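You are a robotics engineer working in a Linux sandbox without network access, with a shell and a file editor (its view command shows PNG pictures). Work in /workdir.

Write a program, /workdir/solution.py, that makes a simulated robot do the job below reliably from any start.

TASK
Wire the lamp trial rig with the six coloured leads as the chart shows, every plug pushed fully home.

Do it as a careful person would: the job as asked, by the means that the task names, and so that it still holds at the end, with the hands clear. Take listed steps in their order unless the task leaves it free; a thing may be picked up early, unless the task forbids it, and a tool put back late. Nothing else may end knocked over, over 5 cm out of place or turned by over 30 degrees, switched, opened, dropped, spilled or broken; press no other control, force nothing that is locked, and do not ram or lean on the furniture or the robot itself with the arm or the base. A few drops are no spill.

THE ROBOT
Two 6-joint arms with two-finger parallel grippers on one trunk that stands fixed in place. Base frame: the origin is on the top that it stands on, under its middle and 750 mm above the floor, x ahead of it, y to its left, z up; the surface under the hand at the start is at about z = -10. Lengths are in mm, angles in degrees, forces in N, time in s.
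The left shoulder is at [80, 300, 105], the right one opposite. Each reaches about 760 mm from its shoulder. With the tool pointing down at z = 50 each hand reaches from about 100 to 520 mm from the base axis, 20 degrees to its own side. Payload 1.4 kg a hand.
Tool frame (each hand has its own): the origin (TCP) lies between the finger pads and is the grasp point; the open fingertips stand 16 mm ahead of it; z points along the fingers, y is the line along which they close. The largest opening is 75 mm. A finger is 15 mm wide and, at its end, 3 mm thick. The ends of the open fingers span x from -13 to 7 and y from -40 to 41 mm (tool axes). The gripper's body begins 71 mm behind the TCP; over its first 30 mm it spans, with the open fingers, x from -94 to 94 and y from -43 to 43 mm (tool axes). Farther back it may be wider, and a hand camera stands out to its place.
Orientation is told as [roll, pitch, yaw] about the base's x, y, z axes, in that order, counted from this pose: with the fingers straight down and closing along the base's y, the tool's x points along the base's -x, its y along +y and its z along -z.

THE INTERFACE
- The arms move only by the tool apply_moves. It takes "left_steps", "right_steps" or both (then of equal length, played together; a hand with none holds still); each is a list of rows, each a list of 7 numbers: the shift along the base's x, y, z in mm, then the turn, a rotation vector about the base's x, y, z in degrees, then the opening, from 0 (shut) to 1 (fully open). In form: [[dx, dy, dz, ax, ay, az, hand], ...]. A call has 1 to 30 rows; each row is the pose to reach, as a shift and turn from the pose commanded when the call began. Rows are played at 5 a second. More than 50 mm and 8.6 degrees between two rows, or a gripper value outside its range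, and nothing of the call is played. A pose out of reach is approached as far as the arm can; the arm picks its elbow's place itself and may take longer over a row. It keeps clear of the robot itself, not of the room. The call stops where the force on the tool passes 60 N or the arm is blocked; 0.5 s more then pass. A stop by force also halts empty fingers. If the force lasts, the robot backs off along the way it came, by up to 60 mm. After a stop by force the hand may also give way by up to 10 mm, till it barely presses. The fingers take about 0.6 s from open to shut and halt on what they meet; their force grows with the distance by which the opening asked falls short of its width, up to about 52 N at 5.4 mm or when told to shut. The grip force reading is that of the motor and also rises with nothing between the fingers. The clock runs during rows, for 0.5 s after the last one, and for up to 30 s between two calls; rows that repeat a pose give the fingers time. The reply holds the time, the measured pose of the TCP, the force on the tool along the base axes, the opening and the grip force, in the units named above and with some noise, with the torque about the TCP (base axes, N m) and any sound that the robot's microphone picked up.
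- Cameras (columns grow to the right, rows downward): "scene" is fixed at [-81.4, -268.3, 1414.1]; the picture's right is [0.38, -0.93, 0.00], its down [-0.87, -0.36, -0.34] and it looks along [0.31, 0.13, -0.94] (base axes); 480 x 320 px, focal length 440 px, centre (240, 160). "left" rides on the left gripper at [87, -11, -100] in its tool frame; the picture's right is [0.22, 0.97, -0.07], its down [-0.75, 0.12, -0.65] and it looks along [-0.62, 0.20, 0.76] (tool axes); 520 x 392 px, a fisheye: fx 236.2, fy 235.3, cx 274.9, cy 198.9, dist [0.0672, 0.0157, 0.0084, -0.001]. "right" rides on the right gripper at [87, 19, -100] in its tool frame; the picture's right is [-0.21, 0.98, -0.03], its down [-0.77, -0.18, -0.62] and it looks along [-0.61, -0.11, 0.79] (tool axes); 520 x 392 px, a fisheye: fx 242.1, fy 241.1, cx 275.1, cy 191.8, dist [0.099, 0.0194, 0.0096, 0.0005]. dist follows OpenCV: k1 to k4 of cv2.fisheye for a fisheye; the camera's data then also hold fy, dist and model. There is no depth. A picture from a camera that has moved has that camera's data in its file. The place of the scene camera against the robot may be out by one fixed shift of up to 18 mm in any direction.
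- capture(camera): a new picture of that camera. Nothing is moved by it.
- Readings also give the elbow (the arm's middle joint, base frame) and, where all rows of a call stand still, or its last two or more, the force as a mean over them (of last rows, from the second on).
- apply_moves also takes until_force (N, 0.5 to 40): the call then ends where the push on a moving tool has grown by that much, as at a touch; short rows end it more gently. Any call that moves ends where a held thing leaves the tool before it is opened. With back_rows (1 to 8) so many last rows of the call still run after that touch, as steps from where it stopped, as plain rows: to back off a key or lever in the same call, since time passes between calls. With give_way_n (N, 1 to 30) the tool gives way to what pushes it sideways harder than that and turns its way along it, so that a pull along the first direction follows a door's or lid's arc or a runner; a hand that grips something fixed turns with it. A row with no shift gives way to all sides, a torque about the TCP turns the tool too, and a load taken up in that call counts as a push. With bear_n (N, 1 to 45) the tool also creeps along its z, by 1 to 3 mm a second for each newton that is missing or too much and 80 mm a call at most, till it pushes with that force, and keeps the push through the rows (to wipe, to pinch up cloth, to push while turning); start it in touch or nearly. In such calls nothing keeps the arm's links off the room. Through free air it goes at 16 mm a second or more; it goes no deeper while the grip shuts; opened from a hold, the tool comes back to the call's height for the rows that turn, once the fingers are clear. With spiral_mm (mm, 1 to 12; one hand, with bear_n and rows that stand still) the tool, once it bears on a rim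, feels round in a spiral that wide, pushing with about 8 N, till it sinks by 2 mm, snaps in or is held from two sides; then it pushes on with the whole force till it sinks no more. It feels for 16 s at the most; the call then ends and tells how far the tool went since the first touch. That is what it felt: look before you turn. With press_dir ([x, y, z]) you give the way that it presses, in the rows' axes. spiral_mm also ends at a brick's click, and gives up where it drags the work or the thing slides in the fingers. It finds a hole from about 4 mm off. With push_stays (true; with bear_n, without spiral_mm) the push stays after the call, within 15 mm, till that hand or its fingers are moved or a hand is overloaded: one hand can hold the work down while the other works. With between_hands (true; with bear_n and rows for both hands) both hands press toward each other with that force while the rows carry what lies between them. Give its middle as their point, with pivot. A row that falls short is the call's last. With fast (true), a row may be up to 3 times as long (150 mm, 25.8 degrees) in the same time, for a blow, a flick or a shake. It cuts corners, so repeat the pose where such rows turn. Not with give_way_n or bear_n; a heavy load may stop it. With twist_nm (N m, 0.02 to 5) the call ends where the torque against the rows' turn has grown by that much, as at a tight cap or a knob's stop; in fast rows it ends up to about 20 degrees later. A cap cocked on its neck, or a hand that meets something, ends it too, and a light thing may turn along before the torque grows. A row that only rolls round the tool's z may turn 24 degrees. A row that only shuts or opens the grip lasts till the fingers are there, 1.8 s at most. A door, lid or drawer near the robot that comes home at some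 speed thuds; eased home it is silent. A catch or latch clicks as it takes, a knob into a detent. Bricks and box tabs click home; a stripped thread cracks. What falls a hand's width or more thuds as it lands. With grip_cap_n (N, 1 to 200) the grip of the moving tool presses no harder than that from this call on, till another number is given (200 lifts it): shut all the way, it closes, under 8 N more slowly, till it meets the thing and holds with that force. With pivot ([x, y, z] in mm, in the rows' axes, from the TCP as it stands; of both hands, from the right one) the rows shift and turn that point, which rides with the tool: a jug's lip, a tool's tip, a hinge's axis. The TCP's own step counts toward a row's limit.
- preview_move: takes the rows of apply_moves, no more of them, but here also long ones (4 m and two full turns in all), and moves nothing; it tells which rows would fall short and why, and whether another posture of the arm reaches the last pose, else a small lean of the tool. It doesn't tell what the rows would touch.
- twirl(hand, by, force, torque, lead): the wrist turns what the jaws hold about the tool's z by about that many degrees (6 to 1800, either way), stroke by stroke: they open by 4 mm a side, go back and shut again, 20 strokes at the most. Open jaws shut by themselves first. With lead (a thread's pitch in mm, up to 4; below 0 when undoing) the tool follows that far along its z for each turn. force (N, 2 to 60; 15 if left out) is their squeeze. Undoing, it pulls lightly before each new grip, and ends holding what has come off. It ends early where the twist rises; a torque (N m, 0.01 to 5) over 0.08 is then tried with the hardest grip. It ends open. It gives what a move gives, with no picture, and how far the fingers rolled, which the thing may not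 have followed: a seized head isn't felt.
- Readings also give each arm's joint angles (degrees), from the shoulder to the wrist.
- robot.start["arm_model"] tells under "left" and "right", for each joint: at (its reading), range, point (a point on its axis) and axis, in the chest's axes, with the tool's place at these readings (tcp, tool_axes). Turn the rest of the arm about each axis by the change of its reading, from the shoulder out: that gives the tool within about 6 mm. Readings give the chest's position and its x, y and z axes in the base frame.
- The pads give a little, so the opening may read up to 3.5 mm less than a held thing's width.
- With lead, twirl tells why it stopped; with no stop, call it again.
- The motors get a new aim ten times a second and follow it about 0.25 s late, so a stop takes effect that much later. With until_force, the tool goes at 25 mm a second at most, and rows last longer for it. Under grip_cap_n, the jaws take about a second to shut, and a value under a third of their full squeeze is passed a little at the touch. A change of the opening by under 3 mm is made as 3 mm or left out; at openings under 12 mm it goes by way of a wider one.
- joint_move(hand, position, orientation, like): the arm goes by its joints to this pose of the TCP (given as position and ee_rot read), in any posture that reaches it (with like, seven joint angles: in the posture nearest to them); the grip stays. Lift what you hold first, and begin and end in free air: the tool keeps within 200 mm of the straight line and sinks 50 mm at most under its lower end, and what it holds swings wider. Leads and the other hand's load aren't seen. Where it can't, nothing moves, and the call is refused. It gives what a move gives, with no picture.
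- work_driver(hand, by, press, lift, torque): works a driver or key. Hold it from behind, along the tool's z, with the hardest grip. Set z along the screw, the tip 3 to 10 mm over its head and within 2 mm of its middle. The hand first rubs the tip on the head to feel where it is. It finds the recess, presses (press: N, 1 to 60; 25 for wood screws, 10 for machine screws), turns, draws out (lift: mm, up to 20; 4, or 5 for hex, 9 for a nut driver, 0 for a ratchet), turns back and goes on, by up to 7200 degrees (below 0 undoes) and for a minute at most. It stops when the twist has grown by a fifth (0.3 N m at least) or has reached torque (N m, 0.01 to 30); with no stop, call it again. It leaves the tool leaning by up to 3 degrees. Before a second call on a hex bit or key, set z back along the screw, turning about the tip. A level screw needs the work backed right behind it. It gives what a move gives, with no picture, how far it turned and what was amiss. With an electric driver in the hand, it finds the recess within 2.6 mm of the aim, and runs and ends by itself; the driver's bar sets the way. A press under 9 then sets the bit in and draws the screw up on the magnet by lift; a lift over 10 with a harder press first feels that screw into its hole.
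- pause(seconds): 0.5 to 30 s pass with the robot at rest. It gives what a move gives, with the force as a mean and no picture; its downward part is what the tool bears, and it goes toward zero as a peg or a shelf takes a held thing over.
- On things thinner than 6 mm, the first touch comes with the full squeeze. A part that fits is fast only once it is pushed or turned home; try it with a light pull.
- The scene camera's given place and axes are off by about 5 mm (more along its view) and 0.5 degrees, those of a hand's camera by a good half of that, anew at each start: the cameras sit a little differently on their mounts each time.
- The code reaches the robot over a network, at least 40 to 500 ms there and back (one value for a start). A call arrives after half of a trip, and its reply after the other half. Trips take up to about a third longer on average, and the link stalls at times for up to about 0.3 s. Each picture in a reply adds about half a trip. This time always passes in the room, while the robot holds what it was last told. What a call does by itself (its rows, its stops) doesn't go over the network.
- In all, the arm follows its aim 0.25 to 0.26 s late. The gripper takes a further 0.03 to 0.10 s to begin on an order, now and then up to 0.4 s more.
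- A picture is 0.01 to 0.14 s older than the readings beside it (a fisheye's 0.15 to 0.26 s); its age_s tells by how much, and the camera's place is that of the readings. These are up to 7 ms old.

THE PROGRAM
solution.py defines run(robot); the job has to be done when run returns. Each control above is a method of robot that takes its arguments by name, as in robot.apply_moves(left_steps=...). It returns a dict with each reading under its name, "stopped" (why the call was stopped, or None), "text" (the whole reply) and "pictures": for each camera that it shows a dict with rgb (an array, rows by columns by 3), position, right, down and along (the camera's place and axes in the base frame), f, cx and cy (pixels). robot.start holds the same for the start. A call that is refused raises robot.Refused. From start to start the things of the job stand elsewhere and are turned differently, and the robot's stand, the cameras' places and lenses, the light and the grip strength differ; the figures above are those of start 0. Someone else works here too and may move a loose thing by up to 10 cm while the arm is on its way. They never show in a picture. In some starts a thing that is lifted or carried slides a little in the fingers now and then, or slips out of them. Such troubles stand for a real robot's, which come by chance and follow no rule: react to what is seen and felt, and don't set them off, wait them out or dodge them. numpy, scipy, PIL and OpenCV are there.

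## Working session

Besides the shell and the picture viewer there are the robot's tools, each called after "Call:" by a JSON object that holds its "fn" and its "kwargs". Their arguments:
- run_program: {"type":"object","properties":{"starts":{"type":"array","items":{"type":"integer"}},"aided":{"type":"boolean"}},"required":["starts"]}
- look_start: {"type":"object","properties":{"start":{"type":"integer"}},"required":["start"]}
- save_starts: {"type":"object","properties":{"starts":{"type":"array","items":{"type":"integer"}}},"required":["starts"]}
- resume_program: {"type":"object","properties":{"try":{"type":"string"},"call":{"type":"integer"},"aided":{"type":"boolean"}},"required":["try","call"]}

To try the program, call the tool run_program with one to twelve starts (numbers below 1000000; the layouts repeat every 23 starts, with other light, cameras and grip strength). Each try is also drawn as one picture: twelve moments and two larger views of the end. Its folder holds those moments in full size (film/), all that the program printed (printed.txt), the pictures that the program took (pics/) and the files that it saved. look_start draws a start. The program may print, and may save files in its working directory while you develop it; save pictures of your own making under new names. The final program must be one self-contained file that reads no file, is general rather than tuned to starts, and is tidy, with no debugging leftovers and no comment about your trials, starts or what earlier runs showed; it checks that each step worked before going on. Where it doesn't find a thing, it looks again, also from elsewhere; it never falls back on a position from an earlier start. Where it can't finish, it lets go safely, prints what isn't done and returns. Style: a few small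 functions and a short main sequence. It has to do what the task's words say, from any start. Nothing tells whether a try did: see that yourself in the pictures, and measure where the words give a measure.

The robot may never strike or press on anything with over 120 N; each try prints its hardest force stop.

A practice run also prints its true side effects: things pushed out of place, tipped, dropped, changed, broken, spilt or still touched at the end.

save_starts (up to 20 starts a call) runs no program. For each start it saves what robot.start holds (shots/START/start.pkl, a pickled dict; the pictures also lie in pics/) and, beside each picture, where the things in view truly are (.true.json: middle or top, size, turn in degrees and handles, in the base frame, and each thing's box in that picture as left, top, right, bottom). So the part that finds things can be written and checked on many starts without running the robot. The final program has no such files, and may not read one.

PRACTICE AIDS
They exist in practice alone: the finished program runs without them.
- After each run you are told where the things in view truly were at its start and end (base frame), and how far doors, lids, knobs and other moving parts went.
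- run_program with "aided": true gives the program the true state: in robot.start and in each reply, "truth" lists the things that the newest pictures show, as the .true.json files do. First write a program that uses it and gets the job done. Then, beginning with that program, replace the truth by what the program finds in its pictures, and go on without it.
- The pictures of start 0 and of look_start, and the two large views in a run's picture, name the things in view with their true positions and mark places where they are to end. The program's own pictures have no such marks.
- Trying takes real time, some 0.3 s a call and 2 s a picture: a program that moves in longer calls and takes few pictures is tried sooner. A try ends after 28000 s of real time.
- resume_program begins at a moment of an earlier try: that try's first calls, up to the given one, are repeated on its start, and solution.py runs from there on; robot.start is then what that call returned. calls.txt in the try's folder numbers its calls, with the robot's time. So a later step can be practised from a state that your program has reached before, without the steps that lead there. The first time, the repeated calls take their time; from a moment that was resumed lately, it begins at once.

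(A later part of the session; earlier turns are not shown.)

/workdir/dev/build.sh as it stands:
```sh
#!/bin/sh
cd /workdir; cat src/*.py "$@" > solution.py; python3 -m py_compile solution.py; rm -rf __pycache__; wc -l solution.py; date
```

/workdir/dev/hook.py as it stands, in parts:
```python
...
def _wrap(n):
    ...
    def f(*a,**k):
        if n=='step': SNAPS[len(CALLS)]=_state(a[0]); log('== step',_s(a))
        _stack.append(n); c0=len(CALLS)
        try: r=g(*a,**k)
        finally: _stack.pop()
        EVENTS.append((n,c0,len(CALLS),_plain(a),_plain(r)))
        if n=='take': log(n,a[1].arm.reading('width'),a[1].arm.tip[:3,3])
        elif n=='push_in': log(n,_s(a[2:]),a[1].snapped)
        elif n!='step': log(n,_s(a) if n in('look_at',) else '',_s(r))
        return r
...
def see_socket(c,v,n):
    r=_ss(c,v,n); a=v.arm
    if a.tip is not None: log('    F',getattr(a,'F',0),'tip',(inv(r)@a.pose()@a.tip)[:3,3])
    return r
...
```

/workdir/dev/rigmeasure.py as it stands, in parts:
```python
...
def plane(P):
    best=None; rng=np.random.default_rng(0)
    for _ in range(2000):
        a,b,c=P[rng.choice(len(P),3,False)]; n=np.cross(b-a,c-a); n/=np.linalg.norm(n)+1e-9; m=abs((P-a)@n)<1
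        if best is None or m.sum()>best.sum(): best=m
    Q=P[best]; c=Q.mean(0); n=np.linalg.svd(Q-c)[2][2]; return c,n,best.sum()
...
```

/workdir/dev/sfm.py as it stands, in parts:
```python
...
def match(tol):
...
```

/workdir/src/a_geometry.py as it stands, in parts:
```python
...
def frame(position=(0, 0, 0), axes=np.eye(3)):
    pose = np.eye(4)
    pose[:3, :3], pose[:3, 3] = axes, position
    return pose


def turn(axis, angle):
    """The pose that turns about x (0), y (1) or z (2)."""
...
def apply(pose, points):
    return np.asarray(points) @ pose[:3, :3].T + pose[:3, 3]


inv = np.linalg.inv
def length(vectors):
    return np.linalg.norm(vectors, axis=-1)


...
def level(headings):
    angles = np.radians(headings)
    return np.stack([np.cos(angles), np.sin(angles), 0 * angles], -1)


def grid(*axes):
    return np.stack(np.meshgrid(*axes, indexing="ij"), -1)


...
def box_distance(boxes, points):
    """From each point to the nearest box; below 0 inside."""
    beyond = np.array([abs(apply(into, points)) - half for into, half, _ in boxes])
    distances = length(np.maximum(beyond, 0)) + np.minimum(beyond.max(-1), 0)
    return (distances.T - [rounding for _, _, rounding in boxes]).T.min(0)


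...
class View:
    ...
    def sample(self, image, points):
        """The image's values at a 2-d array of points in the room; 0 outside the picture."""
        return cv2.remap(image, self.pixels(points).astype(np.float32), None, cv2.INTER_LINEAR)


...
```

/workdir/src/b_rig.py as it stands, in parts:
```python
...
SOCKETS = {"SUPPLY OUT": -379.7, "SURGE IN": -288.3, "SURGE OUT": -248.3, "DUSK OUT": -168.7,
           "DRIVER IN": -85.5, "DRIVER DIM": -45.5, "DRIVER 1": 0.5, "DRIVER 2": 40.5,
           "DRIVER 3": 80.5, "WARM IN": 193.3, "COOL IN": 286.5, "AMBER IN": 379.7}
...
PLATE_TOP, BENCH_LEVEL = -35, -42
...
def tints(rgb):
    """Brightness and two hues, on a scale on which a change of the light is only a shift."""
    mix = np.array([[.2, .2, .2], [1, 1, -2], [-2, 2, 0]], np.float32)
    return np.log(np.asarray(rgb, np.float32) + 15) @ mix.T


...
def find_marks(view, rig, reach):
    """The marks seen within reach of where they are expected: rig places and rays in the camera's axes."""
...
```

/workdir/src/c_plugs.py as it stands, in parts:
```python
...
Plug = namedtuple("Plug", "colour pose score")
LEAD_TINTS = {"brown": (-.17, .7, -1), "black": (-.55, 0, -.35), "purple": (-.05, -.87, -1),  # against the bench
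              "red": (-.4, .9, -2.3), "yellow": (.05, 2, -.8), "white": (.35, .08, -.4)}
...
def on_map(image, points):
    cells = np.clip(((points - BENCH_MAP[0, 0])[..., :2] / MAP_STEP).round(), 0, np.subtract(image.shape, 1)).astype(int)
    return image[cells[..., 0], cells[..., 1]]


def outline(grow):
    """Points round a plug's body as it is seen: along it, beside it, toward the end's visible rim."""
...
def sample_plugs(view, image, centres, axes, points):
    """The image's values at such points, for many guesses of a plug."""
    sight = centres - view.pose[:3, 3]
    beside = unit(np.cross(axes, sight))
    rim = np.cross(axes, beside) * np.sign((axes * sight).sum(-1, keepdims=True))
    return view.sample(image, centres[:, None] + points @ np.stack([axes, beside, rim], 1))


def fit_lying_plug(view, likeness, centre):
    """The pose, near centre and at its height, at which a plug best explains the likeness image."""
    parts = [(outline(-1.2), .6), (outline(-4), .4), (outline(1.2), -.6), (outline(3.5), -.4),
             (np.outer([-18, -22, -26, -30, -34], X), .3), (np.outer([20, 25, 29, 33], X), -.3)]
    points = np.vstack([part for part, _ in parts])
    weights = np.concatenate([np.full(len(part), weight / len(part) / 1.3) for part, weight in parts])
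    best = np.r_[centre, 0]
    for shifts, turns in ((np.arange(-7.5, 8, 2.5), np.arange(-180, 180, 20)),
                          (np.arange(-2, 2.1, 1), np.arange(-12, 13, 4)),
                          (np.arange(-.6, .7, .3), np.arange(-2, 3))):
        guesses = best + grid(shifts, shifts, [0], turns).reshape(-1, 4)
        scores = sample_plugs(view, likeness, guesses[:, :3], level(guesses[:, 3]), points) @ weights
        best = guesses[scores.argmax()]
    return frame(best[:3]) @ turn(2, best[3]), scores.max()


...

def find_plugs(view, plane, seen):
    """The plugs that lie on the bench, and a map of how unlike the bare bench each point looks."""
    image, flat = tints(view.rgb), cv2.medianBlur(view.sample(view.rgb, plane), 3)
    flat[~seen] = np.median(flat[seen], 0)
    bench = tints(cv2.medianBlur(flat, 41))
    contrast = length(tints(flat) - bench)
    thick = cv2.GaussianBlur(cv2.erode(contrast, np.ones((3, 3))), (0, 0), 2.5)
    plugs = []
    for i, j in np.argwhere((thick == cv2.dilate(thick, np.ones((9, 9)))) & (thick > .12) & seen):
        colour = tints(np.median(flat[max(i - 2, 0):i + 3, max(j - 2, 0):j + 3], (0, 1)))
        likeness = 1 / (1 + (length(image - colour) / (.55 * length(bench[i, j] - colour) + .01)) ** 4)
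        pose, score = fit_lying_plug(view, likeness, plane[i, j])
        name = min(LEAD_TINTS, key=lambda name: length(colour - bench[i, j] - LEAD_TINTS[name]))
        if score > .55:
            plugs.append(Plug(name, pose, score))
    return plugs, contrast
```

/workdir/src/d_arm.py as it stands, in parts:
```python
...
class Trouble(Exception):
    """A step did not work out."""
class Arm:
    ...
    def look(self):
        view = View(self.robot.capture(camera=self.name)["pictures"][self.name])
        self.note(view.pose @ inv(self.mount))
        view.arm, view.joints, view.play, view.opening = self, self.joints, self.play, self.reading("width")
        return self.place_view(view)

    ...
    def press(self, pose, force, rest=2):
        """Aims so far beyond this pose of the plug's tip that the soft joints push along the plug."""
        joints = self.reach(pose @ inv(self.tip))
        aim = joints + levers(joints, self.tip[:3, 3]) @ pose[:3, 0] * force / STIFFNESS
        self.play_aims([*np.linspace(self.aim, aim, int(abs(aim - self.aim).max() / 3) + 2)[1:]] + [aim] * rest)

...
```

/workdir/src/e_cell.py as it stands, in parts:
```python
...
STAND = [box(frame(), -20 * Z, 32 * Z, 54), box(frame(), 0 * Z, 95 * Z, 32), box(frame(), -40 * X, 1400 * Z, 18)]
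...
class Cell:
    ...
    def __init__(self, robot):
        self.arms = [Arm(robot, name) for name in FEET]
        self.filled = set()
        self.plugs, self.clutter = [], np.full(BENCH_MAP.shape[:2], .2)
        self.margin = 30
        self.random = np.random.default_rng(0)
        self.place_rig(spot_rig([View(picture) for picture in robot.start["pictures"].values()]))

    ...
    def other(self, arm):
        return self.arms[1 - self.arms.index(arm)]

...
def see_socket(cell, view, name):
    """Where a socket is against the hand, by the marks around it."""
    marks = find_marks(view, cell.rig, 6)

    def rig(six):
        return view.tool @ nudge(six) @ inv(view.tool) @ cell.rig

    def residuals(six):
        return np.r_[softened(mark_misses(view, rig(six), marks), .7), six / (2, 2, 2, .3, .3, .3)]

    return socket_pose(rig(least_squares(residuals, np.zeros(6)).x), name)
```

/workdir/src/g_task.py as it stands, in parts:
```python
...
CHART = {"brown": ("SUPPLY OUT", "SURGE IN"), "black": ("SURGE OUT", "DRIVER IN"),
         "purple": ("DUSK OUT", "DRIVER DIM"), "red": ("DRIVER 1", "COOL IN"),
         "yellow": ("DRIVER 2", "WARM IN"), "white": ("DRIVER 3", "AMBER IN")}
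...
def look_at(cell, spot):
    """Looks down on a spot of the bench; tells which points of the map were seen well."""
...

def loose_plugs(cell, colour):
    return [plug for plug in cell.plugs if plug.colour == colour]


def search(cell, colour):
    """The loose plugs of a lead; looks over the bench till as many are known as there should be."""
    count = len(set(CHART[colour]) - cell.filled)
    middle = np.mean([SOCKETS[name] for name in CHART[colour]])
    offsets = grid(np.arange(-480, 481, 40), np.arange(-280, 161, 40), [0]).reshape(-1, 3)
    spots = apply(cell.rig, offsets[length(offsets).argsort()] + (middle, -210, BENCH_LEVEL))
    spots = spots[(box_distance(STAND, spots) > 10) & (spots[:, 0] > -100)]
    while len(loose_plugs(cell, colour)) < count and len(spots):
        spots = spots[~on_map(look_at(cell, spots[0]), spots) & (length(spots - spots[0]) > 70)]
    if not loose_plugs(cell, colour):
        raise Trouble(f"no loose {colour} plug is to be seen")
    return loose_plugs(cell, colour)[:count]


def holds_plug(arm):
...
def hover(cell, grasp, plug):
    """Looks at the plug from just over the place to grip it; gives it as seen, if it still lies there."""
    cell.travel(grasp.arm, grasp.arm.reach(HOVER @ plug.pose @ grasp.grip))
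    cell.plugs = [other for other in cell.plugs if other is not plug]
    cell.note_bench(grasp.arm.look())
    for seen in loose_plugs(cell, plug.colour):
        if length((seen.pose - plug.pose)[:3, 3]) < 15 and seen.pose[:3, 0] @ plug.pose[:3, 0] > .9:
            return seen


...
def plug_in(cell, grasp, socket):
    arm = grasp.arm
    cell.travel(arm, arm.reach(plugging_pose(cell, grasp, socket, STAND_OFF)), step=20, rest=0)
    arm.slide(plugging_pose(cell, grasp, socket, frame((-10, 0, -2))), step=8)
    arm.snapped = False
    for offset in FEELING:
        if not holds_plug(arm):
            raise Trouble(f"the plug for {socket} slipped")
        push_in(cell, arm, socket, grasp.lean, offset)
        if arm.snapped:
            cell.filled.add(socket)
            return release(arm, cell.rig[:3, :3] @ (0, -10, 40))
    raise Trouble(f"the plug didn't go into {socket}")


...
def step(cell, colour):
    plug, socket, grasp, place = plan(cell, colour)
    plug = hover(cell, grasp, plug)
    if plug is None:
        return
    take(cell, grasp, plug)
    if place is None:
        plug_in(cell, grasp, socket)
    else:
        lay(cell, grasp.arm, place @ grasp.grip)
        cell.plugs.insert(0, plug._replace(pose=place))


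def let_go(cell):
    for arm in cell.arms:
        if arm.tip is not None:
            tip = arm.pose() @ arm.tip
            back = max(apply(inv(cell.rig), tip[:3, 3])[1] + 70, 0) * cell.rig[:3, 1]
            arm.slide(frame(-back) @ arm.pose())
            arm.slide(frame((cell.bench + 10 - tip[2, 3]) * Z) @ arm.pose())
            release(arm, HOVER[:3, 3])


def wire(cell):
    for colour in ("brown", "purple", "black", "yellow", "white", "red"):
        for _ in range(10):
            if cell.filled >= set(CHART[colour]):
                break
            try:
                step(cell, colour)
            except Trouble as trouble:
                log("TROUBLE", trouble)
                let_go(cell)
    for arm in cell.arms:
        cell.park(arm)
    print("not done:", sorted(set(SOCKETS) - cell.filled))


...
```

View /workdir/v/a.png

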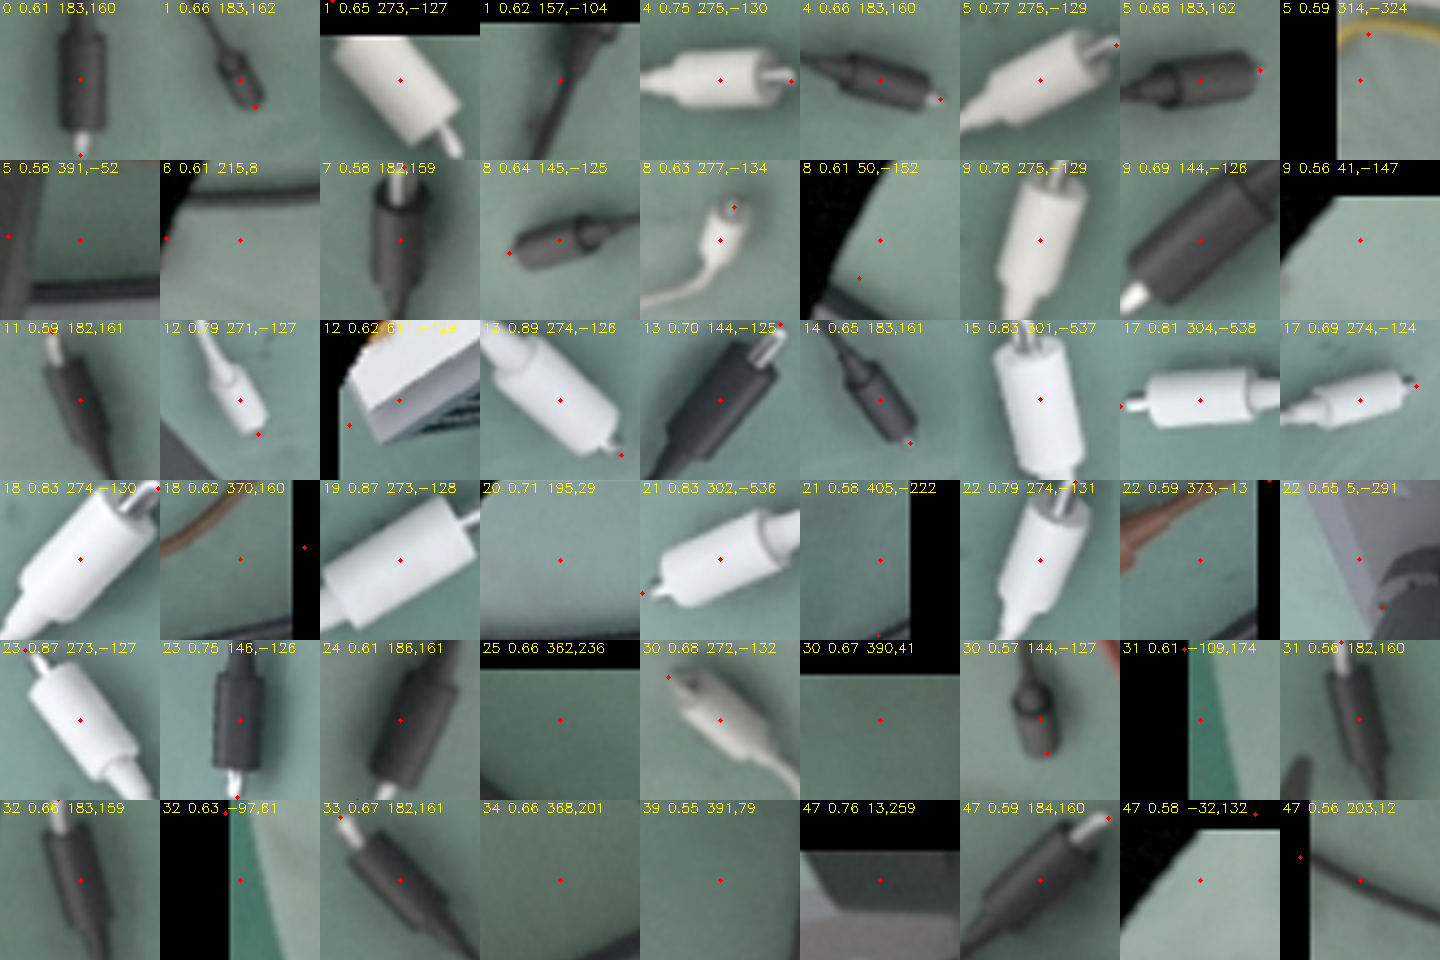

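```bash
cd /workdir && cat > dev/ed.py <<'EOF'
import re,glob
def sub(f,a,b,all=False):
    f=glob.glob(f'/workdir/src/{f}*.py')[0] if '/' not in f else f
    s=open(f).read(); assert a in s,(f,a); assert all or s.count(a)==1,(f,a,'many'); open(f,'w').write(s.replace(a,b))
def redef(f,name,text):
    """Replaces a function or method."""
    f=glob.glob(f'/workdir/src/{f}*.py')[0]; L=open(f).read().split('\n')
    i=[k for k,l in enumerate(L) if re.match(r'\s*def %s\('%name,l)]; assert len(i)==1,(name,i); i=i[0]; ind=len(L[i])-len(L[i].lstrip()); j=i+1
    while j<len(L) and (not L[j].strip() or len(L[j])-len(L[j].lstrip())>ind): j+=1
    while not L[j-1].strip(): j-=1
    new=text.strip('\n').split('\n') if text.strip() else []
    if not new:
        while j<len(L)-1 and not L[j].strip(): j+=1
    open(f,'w').write('\n'.join(L[:i]+new+L[j:]))
EOF
cd dev && python3 - <<'EOF'
from ed import *
redef('c','fit_lying_plug','''
def fit_lying_plug(view, image, colour, ground, centre):
    """The pose, near centre and at its height, at which a plug of this colour best explains the image."""
    likeness = 1 / (1 + (length(image - colour) / (.55 * length(ground - colour) + .01)) ** 4)
    parts = [(outline(-1.2), .6), (outline(-4), .4), (outline(1.2), -.6), (outline(3.5), -.4),
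             (np.outer([-18, -22, -26, -30, -34], X), .3), (np.outer([20, 25, 29, 33], X), -.3)]
    points = np.vstack([part for part, _ in parts])
    weights = np.concatenate([np.full(len(part), weight / len(part) / 1.3) for part, weight in parts])
    best = np.r_[centre, 0]
    for shifts, turns in ((np.arange(-7.5, 8, 2.5), np.arange(-180, 180, 20)),
                          (np.arange(-2, 2.1, 1), np.arange(-12, 13, 4)),
                          (np.arange(-.6, .7, .3), np.arange(-2, 3))):
        guesses = best + grid(shifts, shifts, [0], turns).reshape(-1, 4)
        scores = sample_plugs(view, likeness, guesses[:, :3], level(guesses[:, 3]), points) @ weights
        best = guesses[scores.argmax()]
    return frame(best[:3]) @ turn(2, best[3]), scores.max()


def tint_at(view, image, pose, grow):
    """The typical tints on a plug (grow below 0) or around it."""
    return np.median(sample_plugs(view, image, pose[None, :3, 3], pose[None, :3, 0], outline(grow))[0], 0)


def colour_name(contrast):
    name = min(LEAD_TINTS, key=lambda name: length(contrast - LEAD_TINTS[name]))
    return name if length(contrast - LEAD_TINTS[name]) < .6 * length(LEAD_TINTS[name]) else None
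''')
redef('c','find_plugs','''
def find_plugs(view, plane, seen):
    """The plugs that lie on the bench, and a map of how unlike the bare bench each point looks."""
    image, flat = tints(view.rgb), cv2.medianBlur(view.sample(view.rgb, plane), 3)
    around = cv2.blur(flat * (1. * seen[..., None]), (45, 45)) / (cv2.blur(1. * seen, (45, 45))[..., None] + 1e-6)
    flat[~seen] = around[~seen]
    bench = tints(cv2.medianBlur(flat, 41))
    contrast = length(tints(flat) - bench)
    thick = cv2.GaussianBlur(cv2.erode(contrast, np.ones((3, 3))), (0, 0), 2.5)
    plugs = []
    for i, j in np.argwhere((thick == cv2.dilate(thick, np.ones((9, 9)))) & (thick > .12) & seen):
        colour = tints(np.median(flat[max(i - 2, 0):i + 3, max(j - 2, 0):j + 3], (0, 1)))
        pose, _ = fit_lying_plug(view, image, colour, bench[i, j], plane[i, j])
        colour, shadow, ground = (tint_at(view, image, pose, grow) for grow in (-4, 2.5, 14))
        plugs.append(Plug(colour_name(colour - ground), *fit_lying_plug(view, image, colour, shadow, pose[:3, 3])))
    return [plug for plug in plugs if plug.colour and plug.score > .6], contrast
''')
sub('e','''    marks = find_marks(view, cell.rig, 6)
''','''    marks = find_marks(view, cell.rig, 12)
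''')
sub('e','six / (2, 2, 2, .3, .3, .3)','six / (4, 4, 4, .5, .5, .5)')
redef('g','loose_plugs','''
def loose_plugs(cell, colour):
    return [plug for plug in cell.plugs if plug.colour == colour]


def forget(cell, plugs):
    cell.plugs = [plug for plug in cell.plugs if all(plug is not other for other in plugs)]
''')
redef('g','search','''
def search(cell, colour):
    """The loose plugs of a lead; looks over the bench till as many are known as there should be."""
    count = len(set(CHART[colour]) - cell.filled)
    middle = np.mean([SOCKETS[name] for name in CHART[colour]])
    offsets = grid(np.arange(-480, 481, 40), np.arange(-280, 161, 40), [0]).reshape(-1, 3)
    spots = apply(cell.rig, offsets[length(offsets).argsort()] + (middle, -210, BENCH_LEVEL))
    spots = np.vstack([*cell.hints.pop(colour, []), spots[(box_distance(STAND, spots) > 10) & (spots[:, 0] > -100)]])
    while len(loose_plugs(cell, colour)) < count and len(spots):
        spots = spots[~on_map(look_at(cell, spots[0]), spots) & (length(spots - spots[0]) > 70)]
    if not loose_plugs(cell, colour):
        raise Trouble(f"no loose {colour} plug is to be seen")
    return loose_plugs(cell, colour)[:count]
''')
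sub('e','self.filled = set()','self.filled, self.hints = set(), {}')
sub('g','''    cell.plugs = [other for other in cell.plugs if other is not plug]
    cell.note_bench''','''    forget(cell, [plug])
    cell.note_bench''')
sub('g','''    cell.plugs = [other for other in cell.plugs if other is not plug]
    arm.slide''','''    cell.hints[plug.colour] = [other.pose[:3, 3] for other in loose_plugs(cell, plug.colour) if other is not plug]
    forget(cell, loose_plugs(cell, plug.colour))
    arm.slide''')
sub('g','''        cell.plugs.insert(0, plug._replace(pose=place))''','''        cell.hints[colour].append(place[:3, 3])''')
redef('g','push_in','''
def see_tip(cell, grasp, socket):
    """The socket's mouth as the hand sees it, and the place of the held plug's tip from there."""
    mouth = see_socket(cell, grasp.arm.look(), socket) @ turn(0, grasp.lean)
    return mouth, (inv(mouth) @ grasp.arm.pose() @ grasp.arm.tip)[:3, 3]


def push_in(cell, grasp, socket, offset):
    """Sets the pin on lightly till it lands at this offset, then pushes harder as long as it sinks in."""
    arm, aim = grasp.arm, np.subtract(offset, (0, 1))
    mouth, _ = see_tip(cell, grasp, socket)
    for _ in range(7):
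        arm.press(mouth @ frame((0, *aim)), 1.5)
        tip = touch = see_tip(cell, grasp, socket)[1]
        if length(touch[1:] - offset) < 1.7:
            break
        aim = aim - .5 * (touch[1:] - offset)
        arm.press(mouth @ frame((touch[0] - 10, *aim)), 0)
    else:
        return
    for force in (7, 12, 17, 23, 30):
        arm.press(mouth @ frame((tip[0] + 2, *touch[1:])), force)
        _, tip = see_tip(cell, grasp, socket)
        if arm.snapped:
            return arm.press(mouth @ frame(tip), 0)
        if tip[0] - touch[0] < .12 * force:
            break
    arm.press(mouth @ frame(touch), -3, rest=1)
    arm.press(mouth @ frame(touch - 10 * X), 0)
''')
sub('g','push_in(cell, arm, socket, grasp.lean, offset)','push_in(cell, grasp, socket, offset)')
sub('g','''                let_go(cell)
''','''                let_go(cell)
                forget(cell, loose_plugs(cell, colour))
                fails += 1
                if fails == 3:
                    break
''')
sub('g','''        for _ in range(10):''','''        fails = 0
        for _ in range(10):''')
sub('/workdir/dev/hook.py','a[1].snapped','a[1].arm.snapped')
EOF
cd ..; dev/build.sh dev/hook.py
```

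```text
1074 solution.py
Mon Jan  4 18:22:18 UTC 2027
```

Call:
{"fn": "run_program", "kwargs": {"starts": [2,3,4,5,6,1], "aided": true}}

```text
start 2: the program ran to its end; ended at 1788 s after 1369 calls; force stops 0; side effects: none; picture: runs/015_start2/film.png
truly, at the start (base frame, mm): brown rig lead middle [322.0, -19.0, -4.0]; brown lead plug middle [368.0, 114.0, 0.0], turned 135.0 degrees; brown lead plug middle [296.0, -162.0, 0.0], turned -3.0 degrees; black rig lead middle [121.0, 57.0, -4.0]; black lead plug middle [228.0, 164.0, 0.0], turned -51.0 degrees; black lead plug middle [82.0, -83.0, 0.0], turned 174.0 degrees; purple rig lead middle [270.0, 87.0, -4.0]; purple lead plug middle [305.0, 226.0, 0.0], turned -177.0 degrees; purple lead plug middle [229.0, -52.0, 0.0], turned -9.0 degrees; red rig lead middle [151.0, -394.0, -4.0]; red lead plug middle [168.0, -238.0, 0.0], turned 28.0 degrees; red lead plug middle [36.0, -527.0, 0.0], turned -174.0 degrees; yellow rig lead middle [343.0, -419.0, -4.0]; yellow lead plug middle [347.0, -271.0, 0.0], turned -9.0 degrees; yellow lead plug middle [282.0, -555.0, 0.0], turned 137.0 degrees; white rig lead middle [226.0, -391.0, -4.0]
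truly, at the end (base frame, mm): brown rig lead middle [320.0, 113.0, 27.0]; brown lead plug middle [399.0, 164.0, 37.0], turned 82.0 degrees; brown lead plug middle [396.0, 74.0, 37.0], turned -90.0 degrees; black rig lead middle [245.0, 4.0, 10.0]; black lead plug middle [394.0, 33.0, 37.0], turned -112.0 degrees; black lead plug middle [105.0, -59.0, 0.0], turned 115.0 degrees; purple rig lead middle [281.0, -89.0, 11.0]; purple lead plug middle [391.0, -45.0, 36.0], turned 76.0 degrees; purple lead plug middle [308.0, -175.0, 0.0], turned -115.0 degrees; red rig lead middle [269.0, -337.0, 9.0]; red lead plug middle [386.0, -212.0, 36.0], turned -88.0 degrees; red lead plug middle [308.0, -489.0, 2.0], turned -58.0 degrees; yellow rig lead middle [309.0, -352.0, 6.0]; yellow lead plug middle [384.0, -253.0, 36.0], turned -69.0 degrees; yellow lead plug middle [279.0, -504.0, 0.0], turned 174.0 degrees; white rig lead middle [261.0, -457.0, 5.0]
not done: ['COOL IN', 'DRIVER 3', 'DRIVER DIM', 'DRIVER IN', 'WARM IN']

start 3: the program crashed; ended at 380 s after 210 calls; force stops 0; side effects: tr purple lead a is still touched; picture: runs/015_start3/film.png
truly, at the start (base frame, mm): brown rig lead middle [390.0, 204.0, -1.0]; brown lead plug middle [332.0, 308.0, 3.0], turned -118.0 degrees; brown lead plug middle [348.0, 75.0, 3.0], turned -31.0 degrees; black rig lead middle [176.0, 189.0, -1.0]; black lead plug middle [203.0, 338.0, 3.0], turned 171.0 degrees; black lead plug middle [153.0, 41.0, 3.0], turned -4.0 degrees; purple rig lead middle [243.0, 140.0, 0.0]; purple lead plug middle [151.0, 252.0, 3.0], turned -120.0 degrees; purple lead plug middle [304.0, 9.0, 2.0], turned 17.0 degrees; red rig lead middle [201.0, -310.0, -1.0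]; red lead plug middle [196.0, -109.0, 2.0], turned -18.0 degrees; red lead plug middle [155.0, -504.0, 2.0], turned 146.0 degrees; yellow rig lead middle [377.0, -297.0, -1.0]; yellow lead plug middle [397.0, -152.0, 3.0], turned -33.0 degrees; yellow lead plug middle [384.0, -451.0, 3.0], turned 180.0 degrees; white rig lead middle [285.0, -252.0, -1.0]
truly, at the end (base frame, mm): brown rig lead middle [283.0, 201.0, -1.0]; brown lead plug middle [355.0, 315.0, 3.0], turned -54.0 degrees; brown lead plug middle [314.0, 79.0, 3.0], turned -140.0 degrees; black rig lead middle [177.0, 189.0, -1.0]; black lead plug middle [203.0, 337.0, 3.0], turned 171.0 degrees; black lead plug middle [153.0, 41.0, 3.0], turned -4.0 degrees; purple rig lead middle [296.0, 29.0, 37.0]; purple lead plug middle [206.0, 139.0, 50.0], turned -102.0 degrees; purple lead plug middle [419.0, -27.0, 38.0], turned 94.0 degrees; red rig lead middle [201.0, -310.0, -1.0]; red lead plug middle [196.0, -109.0, 2.0], turned -18.0 degrees; red lead plug middle [155.0, -504.0, 2.0], turned 146.0 degrees; yellow rig lead middle [377.0, -297.0, -1.0]; yellow lead plug middle [397.0, -152.0, 3.0], turned -33.0 degrees; yellow lead plug middle [384.0, -451.0, 3.0], turned 180.0 degrees; white rig lead middle [285.0, -252.0, -1.0]
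Traceback (most recent call last):
  File "solution.py", line 1069, in run
    try: _resume(_R(robot),*RESUME) if 'RESUME' in globals() else _run(_R(robot))
                                                                  ~~~~^^^^^^^^^^^
  File "solution.py", line 1003, in run
    wire(cell)
    ~~~~^^^^^^
  File "solution.py", line 987, in wire
    step(cell, colour)
    ~~~~^^^^^^^^^^^^^^
  File "solution.py", line 1035, in f
    try: r=g(*a,**k)
           ~^^^^^^^^
  File "solution.py", line 964, in step
    plug_in(cell, grasp, socket)
    ~~~~~~~^^^^^^^^^^^^^^^^^^^^^
  File "solution.py", line 932, in plug_in
    cell.travel(arm, arm.reach(plugging_pose(cell, grasp, socket, STAND_OFF)), step=20, rest=0)
    ~~~~~~~~~~~^^^^^^^^^^^^^^^^^^^^^^^^^^^^^^^^^^^^^^^^^^^^^^^^^^^^^^^^^^^^^^^^^^^^^^^^^^^^^^^^
  File "solution.py", line 633, in travel
    arm.follow(self.route(arm, goal, step), rest)
    ~~~~~~~~~~^^^^^^^^^^^^^^^^^^^^^^^^^^^^^^^^^^^
  File "solution.py", line 504, in follow
    self.play_aims(aims + aims[-1:] * rest)
    ~~~~~~~~~~~~~~^^^^^^^^^^^^^^^^^^^^^^^^^
  File "solution.py", line 488, in play_aims
    self.reply = self.robot.apply_moves(**{f"{self.name}_steps": rows.tolist()})
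                 ~~~~~~~~~~~~~~~~~~~~~~^^^^^^^^^^^^^^^^^^^^^^^^^^^^^^^^^^^^^^^^^
  File "solution.py", line 1057, in f
    r=getattr(s.r,n)(**k); CALLS.append((n,k,{a:b for a,b in r.items() if a!='pictures'}))
Refused: row 1 steps farther than a row can; nothing moved

start 4: the program crashed; ended at 755 s after 507 calls; force stops 1, the hardest at 163 N; side effects: none; picture: runs/015_start4/film.png
truly, at the start (base frame, mm): brown rig lead middle [339.0, 50.0, -4.0]; brown lead plug middle [313.0, 195.0, 0.0], turned -162.0 degrees; brown lead plug middle [358.0, -95.0, 0.0], turned 7.0 degrees; black rig lead middle [272.0, 163.0, -4.0]; black lead plug middle [336.0, 306.0, 0.0], turned -21.0 degrees; purple rig lead middle [238.0, 136.0, -3.0]; purple lead plug middle [197.0, 272.0, 0.0], turned -157.0 degrees; red rig lead middle [150.0, -285.0, -3.0]; red lead plug middle [258.0, -142.0, 0.0], turned -74.0 degrees; red lead plug middle [156.0, -477.0, 0.0], turned 178.0 degrees; yellow rig lead middle [335.0, -386.0, -4.0]; yellow lead plug middle [327.0, -230.0, 0.0], turned 180.0 degrees; yellow lead plug middle [338.0, -541.0, 0.0], turned -12.0 degrees; white rig lead middle [191.0, -271.0, -4.0]; white lead plug middle [193.0, -463.0, 0.0], turned 153.0 degrees
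truly, at the end (base frame, mm): brown rig lead middle [195.0, 144.0, -4.0]; brown lead plug middle [168.0, 0.0, 0.0], turned -174.0 degrees; black rig lead middle [183.0, 10.0, -2.0]; black lead plug middle [315.0, -61.0, 1.0], turned -146.0 degrees; black lead plug middle [61.0, 105.0, 0.0], turned 56.0 degrees; purple rig lead middle [250.0, -12.0, 9.0]; purple lead plug middle [385.0, 20.0, 36.0], turned 81.0 degrees; purple lead plug middle [126.0, -70.0, 0.0], turned -81.0 degrees; red rig lead middle [150.0, -285.0, -3.0]; red lead plug middle [258.0, -142.0, 0.0], turned -77.0 degrees; yellow rig lead middle [334.0, -353.0, -4.0]; yellow lead plug middle [326.0, -197.0, 0.0], turned 176.0 degrees; white rig lead middle [191.0, -271.0, -4.0]; white lead plug middle [93.0, -103.0, 0.0], turned 23.0 degrees
Traceback (most recent call last):
  File "solution.py", line 987, in wire
    step(cell, colour)
    ~~~~^^^^^^^^^^^^^^
  File "solution.py", line 1035, in f
    try: r=g(*a,**k)
           ~^^^^^^^^
  File "solution.py", line 962, in step
    take(cell, grasp, plug)
    ~~~~^^^^^^^^^^^^^^^^^^^
  File "solution.py", line 1035, in f
    try: r=g(*a,**k)
           ~^^^^^^^^
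  File "solution.py", line 884, in take
    raise Trouble(f"the {plug.colour} plug was not gripped")
<run_path>.Trouble: the yellow plug was not gripped

During handling of the above exception, another exception occurred:

Traceback (most recent call last):
  File "solution.py", line 1069, in run
    try: _resume(_R(robot),*RESUME) if 'RESUME' in globals() else _run(_R(robot))
                                                                  ~~~~^^^^^^^^^^^
  File "solution.py", line 1003, in run
    wire(cell)
    ~~~~^^^^^^
  File "solution.py", line 990, in wire
    let_go(cell)
    ~~~~~~^^^^^^
  File "solution.py", line 1035, in f
    try: r=g(*a,**k)
           ~^^^^^^^^
  File "solution.py", line 975, in let_go
    arm.slide(frame(-back) @ arm.pose())
    ~~~~~~~~~^^^^^^^^^^^^^^^^^^^^^^^^^^^
  File "solution.py", line 527, in slide
    self.follow(np.linspace(self.joints, goal, 12) if path is None else path, rest)
    ~~~~~~~~~~~^^^^^^^^^^^^^^^^^^^^^^^^^^^^^^^^^^^^^^^^^^^^^^^^^^^^^^^^^^^^^^^^^^^^
  File "solution.py", line 504, in follow
    self.play_aims(aims + aims[-1:] * rest)
    ~~~~~~~~~~~~~~^^^^^^^^^^^^^^^^^^^^^^^^^
  File "solution.py", line 494, in play_aims
    raise Trouble(f"the {self.name} arm stopped: {self.reply['stopped'] or 'out of reach'}")
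<run_path>.Trouble: the right arm stopped: stopped in row 2 (right hand): the held thing left the tool; the commanded pose is now the measured one

start 5: the program crashed; ended at 123 s after 55 calls; force stops 0; side effects: none; picture: runs/015_start5/film.png
truly, at the start (base frame, mm): brown rig lead middle [346.0, 154.0, -3.0]; brown lead plug middle [375.0, 24.0, 1.0], turned -23.0 degrees; black rig lead middle [100.0, 6.0, -3.0]; purple rig lead middle [297.0, 47.0, -3.0]; purple lead plug middle [353.0, -86.0, 1.0], turned 26.0 degrees; red rig lead middle [279.0, -452.0, -3.0]; red lead plug middle [206.0, -269.0, 1.0], turned 43.0 degrees; red lead plug middle [355.0, -640.0, 1.0], turned -151.0 degrees; yellow rig lead middle [347.0, -375.0, -2.0]; yellow lead plug middle [319.0, -233.0, 1.0], turned -131.0 degrees; yellow lead plug middle [334.0, -529.0, 1.0], turned -3.0 degrees; white rig lead middle [221.0, -328.0, -3.0]; white lead plug middle [227.0, -124.0, 1.0], turned -176.0 degrees; white lead plug middle [153.0, -512.0, 1.0], turned -55.0 degrees
truly, at the end (base frame, mm): brown rig lead middle [346.0, 154.0, -3.0]; brown lead plug middle [247.0, 256.0, 1.0], turned -127.0 degrees; brown lead plug middle [375.0, 24.0, 1.0], turned -23.0 degrees; black rig lead middle [100.0, 6.0, -3.0]; black lead plug middle [150.0, 143.0, 1.0], turned 150.0 degrees; black lead plug middle [152.0, -84.0, 1.0], turned 83.0 degrees; purple rig lead middle [297.0, 47.0, -3.0]; purple lead plug middle [281.0, 190.0, 1.0], turned 174.0 degrees; purple lead plug middle [353.0, -86.0, 1.0], turned 26.0 degrees; red rig lead middle [279.0, -452.0, -3.0]; red lead plug middle [206.0, -269.0, 1.0], turned 43.0 degrees; red lead plug middle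 [355.0, -640.0, 1.0], turned -151.0 degrees; yellow rig lead middle [347.0, -375.0, -2.0]; yellow lead plug middle [319.0, -233.0, 1.0], turned -131.0 degrees; yellow lead plug middle [334.0, -529.0, 1.0], turned -3.0 degrees; white rig lead middle [221.0, -328.0, -3.0]
Traceback (most recent call last):
  File "solution.py", line 1069, in run
    try: _resume(_R(robot),*RESUME) if 'RESUME' in globals() else _run(_R(robot))
                                                                  ~~~~^^^^^^^^^^^
  File "solution.py", line 1003, in run
    wire(cell)
    ~~~~^^^^^^
  File "solution.py", line 987, in wire
    step(cell, colour)
    ~~~~^^^^^^^^^^^^^^
  File "solution.py", line 1035, in f
    try: r=g(*a,**k)
           ~^^^^^^^^
  File "solution.py", line 959, in step
    plug = hover(cell, grasp, plug)
  File "solution.py", line 1035, in f
    try: r=g(*a,**k)
           ~^^^^^^^^
  File "solution.py", line 865, in hover
    cell.travel(grasp.arm, grasp.arm.reach(HOVER @ plug.pose @ grasp.grip))
    ~~~~~~~~~~~^^^^^^^^^^^^^^^^^^^^^^^^^^^^^^^^^^^^^^^^^^^^^^^^^^^^^^^^^^^^
  File "solution.py", line 633, in travel
    arm.follow(self.route(arm, goal, step), rest)
    ~~~~~~~~~~^^^^^^^^^^^^^^^^^^^^^^^^^^^^^^^^^^^
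  File "solution.py", line 504, in follow
    self.play_aims(aims + aims[-1:] * rest)
    ~~~~~~~~~~~~~~^^^^^^^^^^^^^^^^^^^^^^^^^
  File "solution.py", line 488, in play_aims
    self.reply = self.robot.apply_moves(**{f"{self.name}_steps": rows.tolist()})
                 ~~~~~~~~~~~~~~~~~~~~~~^^^^^^^^^^^^^^^^^^^^^^^^^^^^^^^^^^^^^^^^^
  File "solution.py", line 1057, in f
    r=getattr(s.r,n)(**k); CALLS.append((n,k,{a:b for a,b in r.items() if a!='pictures'}))
Refused: row 1 steps farther than a row can; nothing moved

start 6: the program ran to its end; ended at 1055 s after 802 calls; force stops 0; side effects: none; picture: runs/015_start6/film.png
truly, at the start (base frame, mm): brown rig lead middle [208.0, -37.0, -4.0]; brown lead plug middle [148.0, 87.0, 0.0], turned 7.0 degrees; brown lead plug middle [327.0, -93.0, 0.0], turned -91.0 degrees; black rig lead middle [122.0, -17.0, -4.0]; black lead plug middle [57.0, 125.0, 0.0], turned 29.0 degrees; black lead plug middle [187.0, -159.0, 0.0], turned -168.0 degrees; purple rig lead middle [174.0, -69.0, -4.0]; purple lead plug middle [111.0, 59.0, 0.0], turned 20.0 degrees; purple lead plug middle [280.0, -152.0, 0.0], turned -106.0 degrees; red rig lead middle [405.0, -415.0, -4.0]; red lead plug middle [256.0, -309.0, 0.0], turned 81.0 degrees; red lead plug middle [437.0, -594.0, 0.0], turned 179.0 degrees; yellow rig lead middle [553.0, -382.0, -4.0]; yellow lead plug middle [445.0, -270.0, 0.0], turned -134.0 degrees; yellow lead plug middle [659.0, -495.0, 0.0], turned 49.0 degrees; white rig lead middle [544.0, -439.0, -4.0]
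truly, at the end (base frame, mm): brown rig lead middle [196.0, 39.0, 24.0]; brown lead plug middle [227.0, 126.0, 36.0], turned -47.0 degrees; brown lead plug middle [282.0, 55.0, 36.0], turned -54.0 degrees; black rig lead middle [149.0, -92.0, -4.0]; black lead plug middle [250.0, -19.0, 0.0], turned -82.0 degrees; black lead plug middle [194.0, -197.0, 0.0], turned -128.0 degrees; purple rig lead middle [237.0, -199.0, -3.0]; purple lead plug middle [292.0, -81.0, 0.0], turned -50.0 degrees; purple lead plug middle [299.0, -304.0, 0.0], turned -122.0 degrees; red rig lead middle [483.0, -330.0, 14.0]; red lead plug middle [458.0, -169.0, 36.0], turned -19.0 degrees; red lead plug middle [632.0, -390.0, 36.0], turned 129.0 degrees; yellow rig lead middle [472.0, -311.0, 21.0]; yellow lead plug middle [483.0, -201.0, 36.0], turned -49.0 degrees; yellow lead plug middle [576.0, -319.0, 35.0], turned -55.0 degrees; white rig lead middle [545.0, -439.0, -4.0]
not done: ['AMBER IN', 'DRIVER 3', 'DRIVER DIM', 'DRIVER IN', 'DUSK OUT', 'SURGE OUT']

start 1: the program crashed; ended at 760 s after 502 calls; force stops 0; side effects: tr yellow lead a is still touched; picture: runs/015_start1/film.png
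truly, at the start (base frame, mm): brown rig lead middle [235.0, -29.0, 1.0]; brown lead plug middle [241.0, 116.0, 5.0], turned 170.0 degrees; brown lead plug middle [245.0, -173.0, 5.0], turned -7.0 degrees; black rig lead middle [113.0, -19.0, 2.0]; black lead plug middle [78.0, 112.0, 5.0], turned 34.0 degrees; black lead plug middle [91.0, -166.0, 5.0], turned 171.0 degrees; purple rig lead middle [140.0, 35.0, 1.0]; purple lead plug middle [108.0, 173.0, 5.0], turned 9.0 degrees; purple lead plug middle [159.0, -97.0, 5.0], turned -79.0 degrees; red rig lead middle [-24.0, -438.0, 1.0]; red lead plug middle [-44.0, -238.0, 5.0], turned -7.0 degrees; yellow rig lead middle [223.0, -493.0, 1.0]; yellow lead plug middle [180.0, -348.0, 5.0], turned -133.0 degrees; yellow lead plug middle [249.0, -646.0, 5.0], turned 4.0 degrees; white rig lead middle [209.0, -406.0, 2.0]; white lead plug middle [292.0, -226.0, 5.0], turned 173.0 degrees
truly, at the end (base frame, mm): brown rig lead middle [230.0, 57.0, 27.0]; brown lead plug middle [308.0, 108.0, 40.0], turned 89.0 degrees; brown lead plug middle [306.0, 18.0, 40.0], turned -91.0 degrees; black rig lead middle [169.0, -75.0, 16.0]; black lead plug middle [305.0, -22.0, 41.0], turned -102.0 degrees; black lead plug middle [68.0, -177.0, 5.0], turned 153.0 degrees; purple rig lead middle [194.0, -168.0, 15.0]; purple lead plug middle [304.0, -100.0, 40.0], turned -10.0 degrees; red rig lead middle [-24.0, -438.0, 1.0]; red lead plug middle [-44.0, -238.0, 5.0], turned -7.0 degrees; yellow rig lead middle [226.0, -382.0, 22.0]; yellow lead plug middle [298.0, -307.0, 43.0], turned -113.0 degrees; yellow lead plug middle [301.0, -457.0, 40.0], turned 91.0 degrees; white rig lead middle [205.0, -402.0, 2.0]; white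 lead plug middle [295.0, -220.0, 5.0], turned 150.0 degrees
  ~~~~~~~^^^^^^^^^^^^^^^^^^^^^
  File "solution.py", line 938, in plug_in
    push_in(cell, grasp, socket, offset)
    ~~~~~~~^^^^^^^^^^^^^^^^^^^^^^^^^^^^^
  File "solution.py", line 1035, in f
    try: r=g(*a,**k)
           ~^^^^^^^^
  File "solution.py", line 920, in push_in
    arm.press(mouth @ frame((tip[0] + 2, *touch[1:])), force)
    ~~~~~~~~~^^^^^^^^^^^^^^^^^^^^^^^^^^^^^^^^^^^^^^^^^^^^^^^^
  File "solution.py", line 1051, in _p
    def _p(s,p,F,*a,**k): s.F=F; return _pr(s,p,F,*a,**k)
                                        ~~~^^^^^^^^^^^^^^
  File "solution.py", line 533, in press
    self.play_aims([*np.linspace(self.aim, aim, int(abs(aim - self.aim).max() / 3) + 2)[1:]] + [aim] * rest)
    ~~~~~~~~~~~~~~^^^^^^^^^^^^^^^^^^^^^^^^^^^^^^^^^^^^^^^^^^^^^^^^^^^^^^^^^^^^^^^^^^^^^^^^^^^^^^^^^^^^^^^^^^
  File "solution.py", line 494, in play_aims
    raise Trouble(f"the {self.name} arm stopped: {self.reply['stopped'] or 'out of reach'}")
<run_path>.Trouble: the right arm stopped: stopped in row 5 (right hand): the arm was blocked; the commanded pose is now the measured one

During handling of the above exception, another exception occurred:

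Traceback (most recent call last):
  File "solution.py", line 1069, in run
    try: _resume(_R(robot),*RESUME) if 'RESUME' in globals() else _run(_R(robot))
                                                                  ~~~~^^^^^^^^^^^
  File "solution.py", line 1003, in run
    wire(cell)
    ~~~~^^^^^^
  File "solution.py", line 990, in wire
    let_go(cell)
    ~~~~~~^^^^^^
  File "solution.py", line 1035, in f
    try: r=g(*a,**k)
           ~^^^^^^^^
  File "solution.py", line 975, in let_go
    arm.slide(frame(-back) @ arm.pose())
    ~~~~~~~~~^^^^^^^^^^^^^^^^^^^^^^^^^^^
  File "solution.py", line 527, in slide
    self.follow(np.linspace(self.joints, goal, 12) if path is None else path, rest)
    ~~~~~~~~~~~^^^^^^^^^^^^^^^^^^^^^^^^^^^^^^^^^^^^^^^^^^^^^^^^^^^^^^^^^^^^^^^^^^^^
  File "solution.py", line 504, in follow
    self.play_aims(aims + aims[-1:] * rest)
    ~~~~~~~~~~~~~~^^^^^^^^^^^^^^^^^^^^^^^^^
  File "solution.py", line 494, in play_aims
    raise Trouble(f"the {self.name} arm stopped: {self.reply['stopped'] or 'out of reach'}")
<run_path>.Trouble: the right arm stopped: out of reach
```

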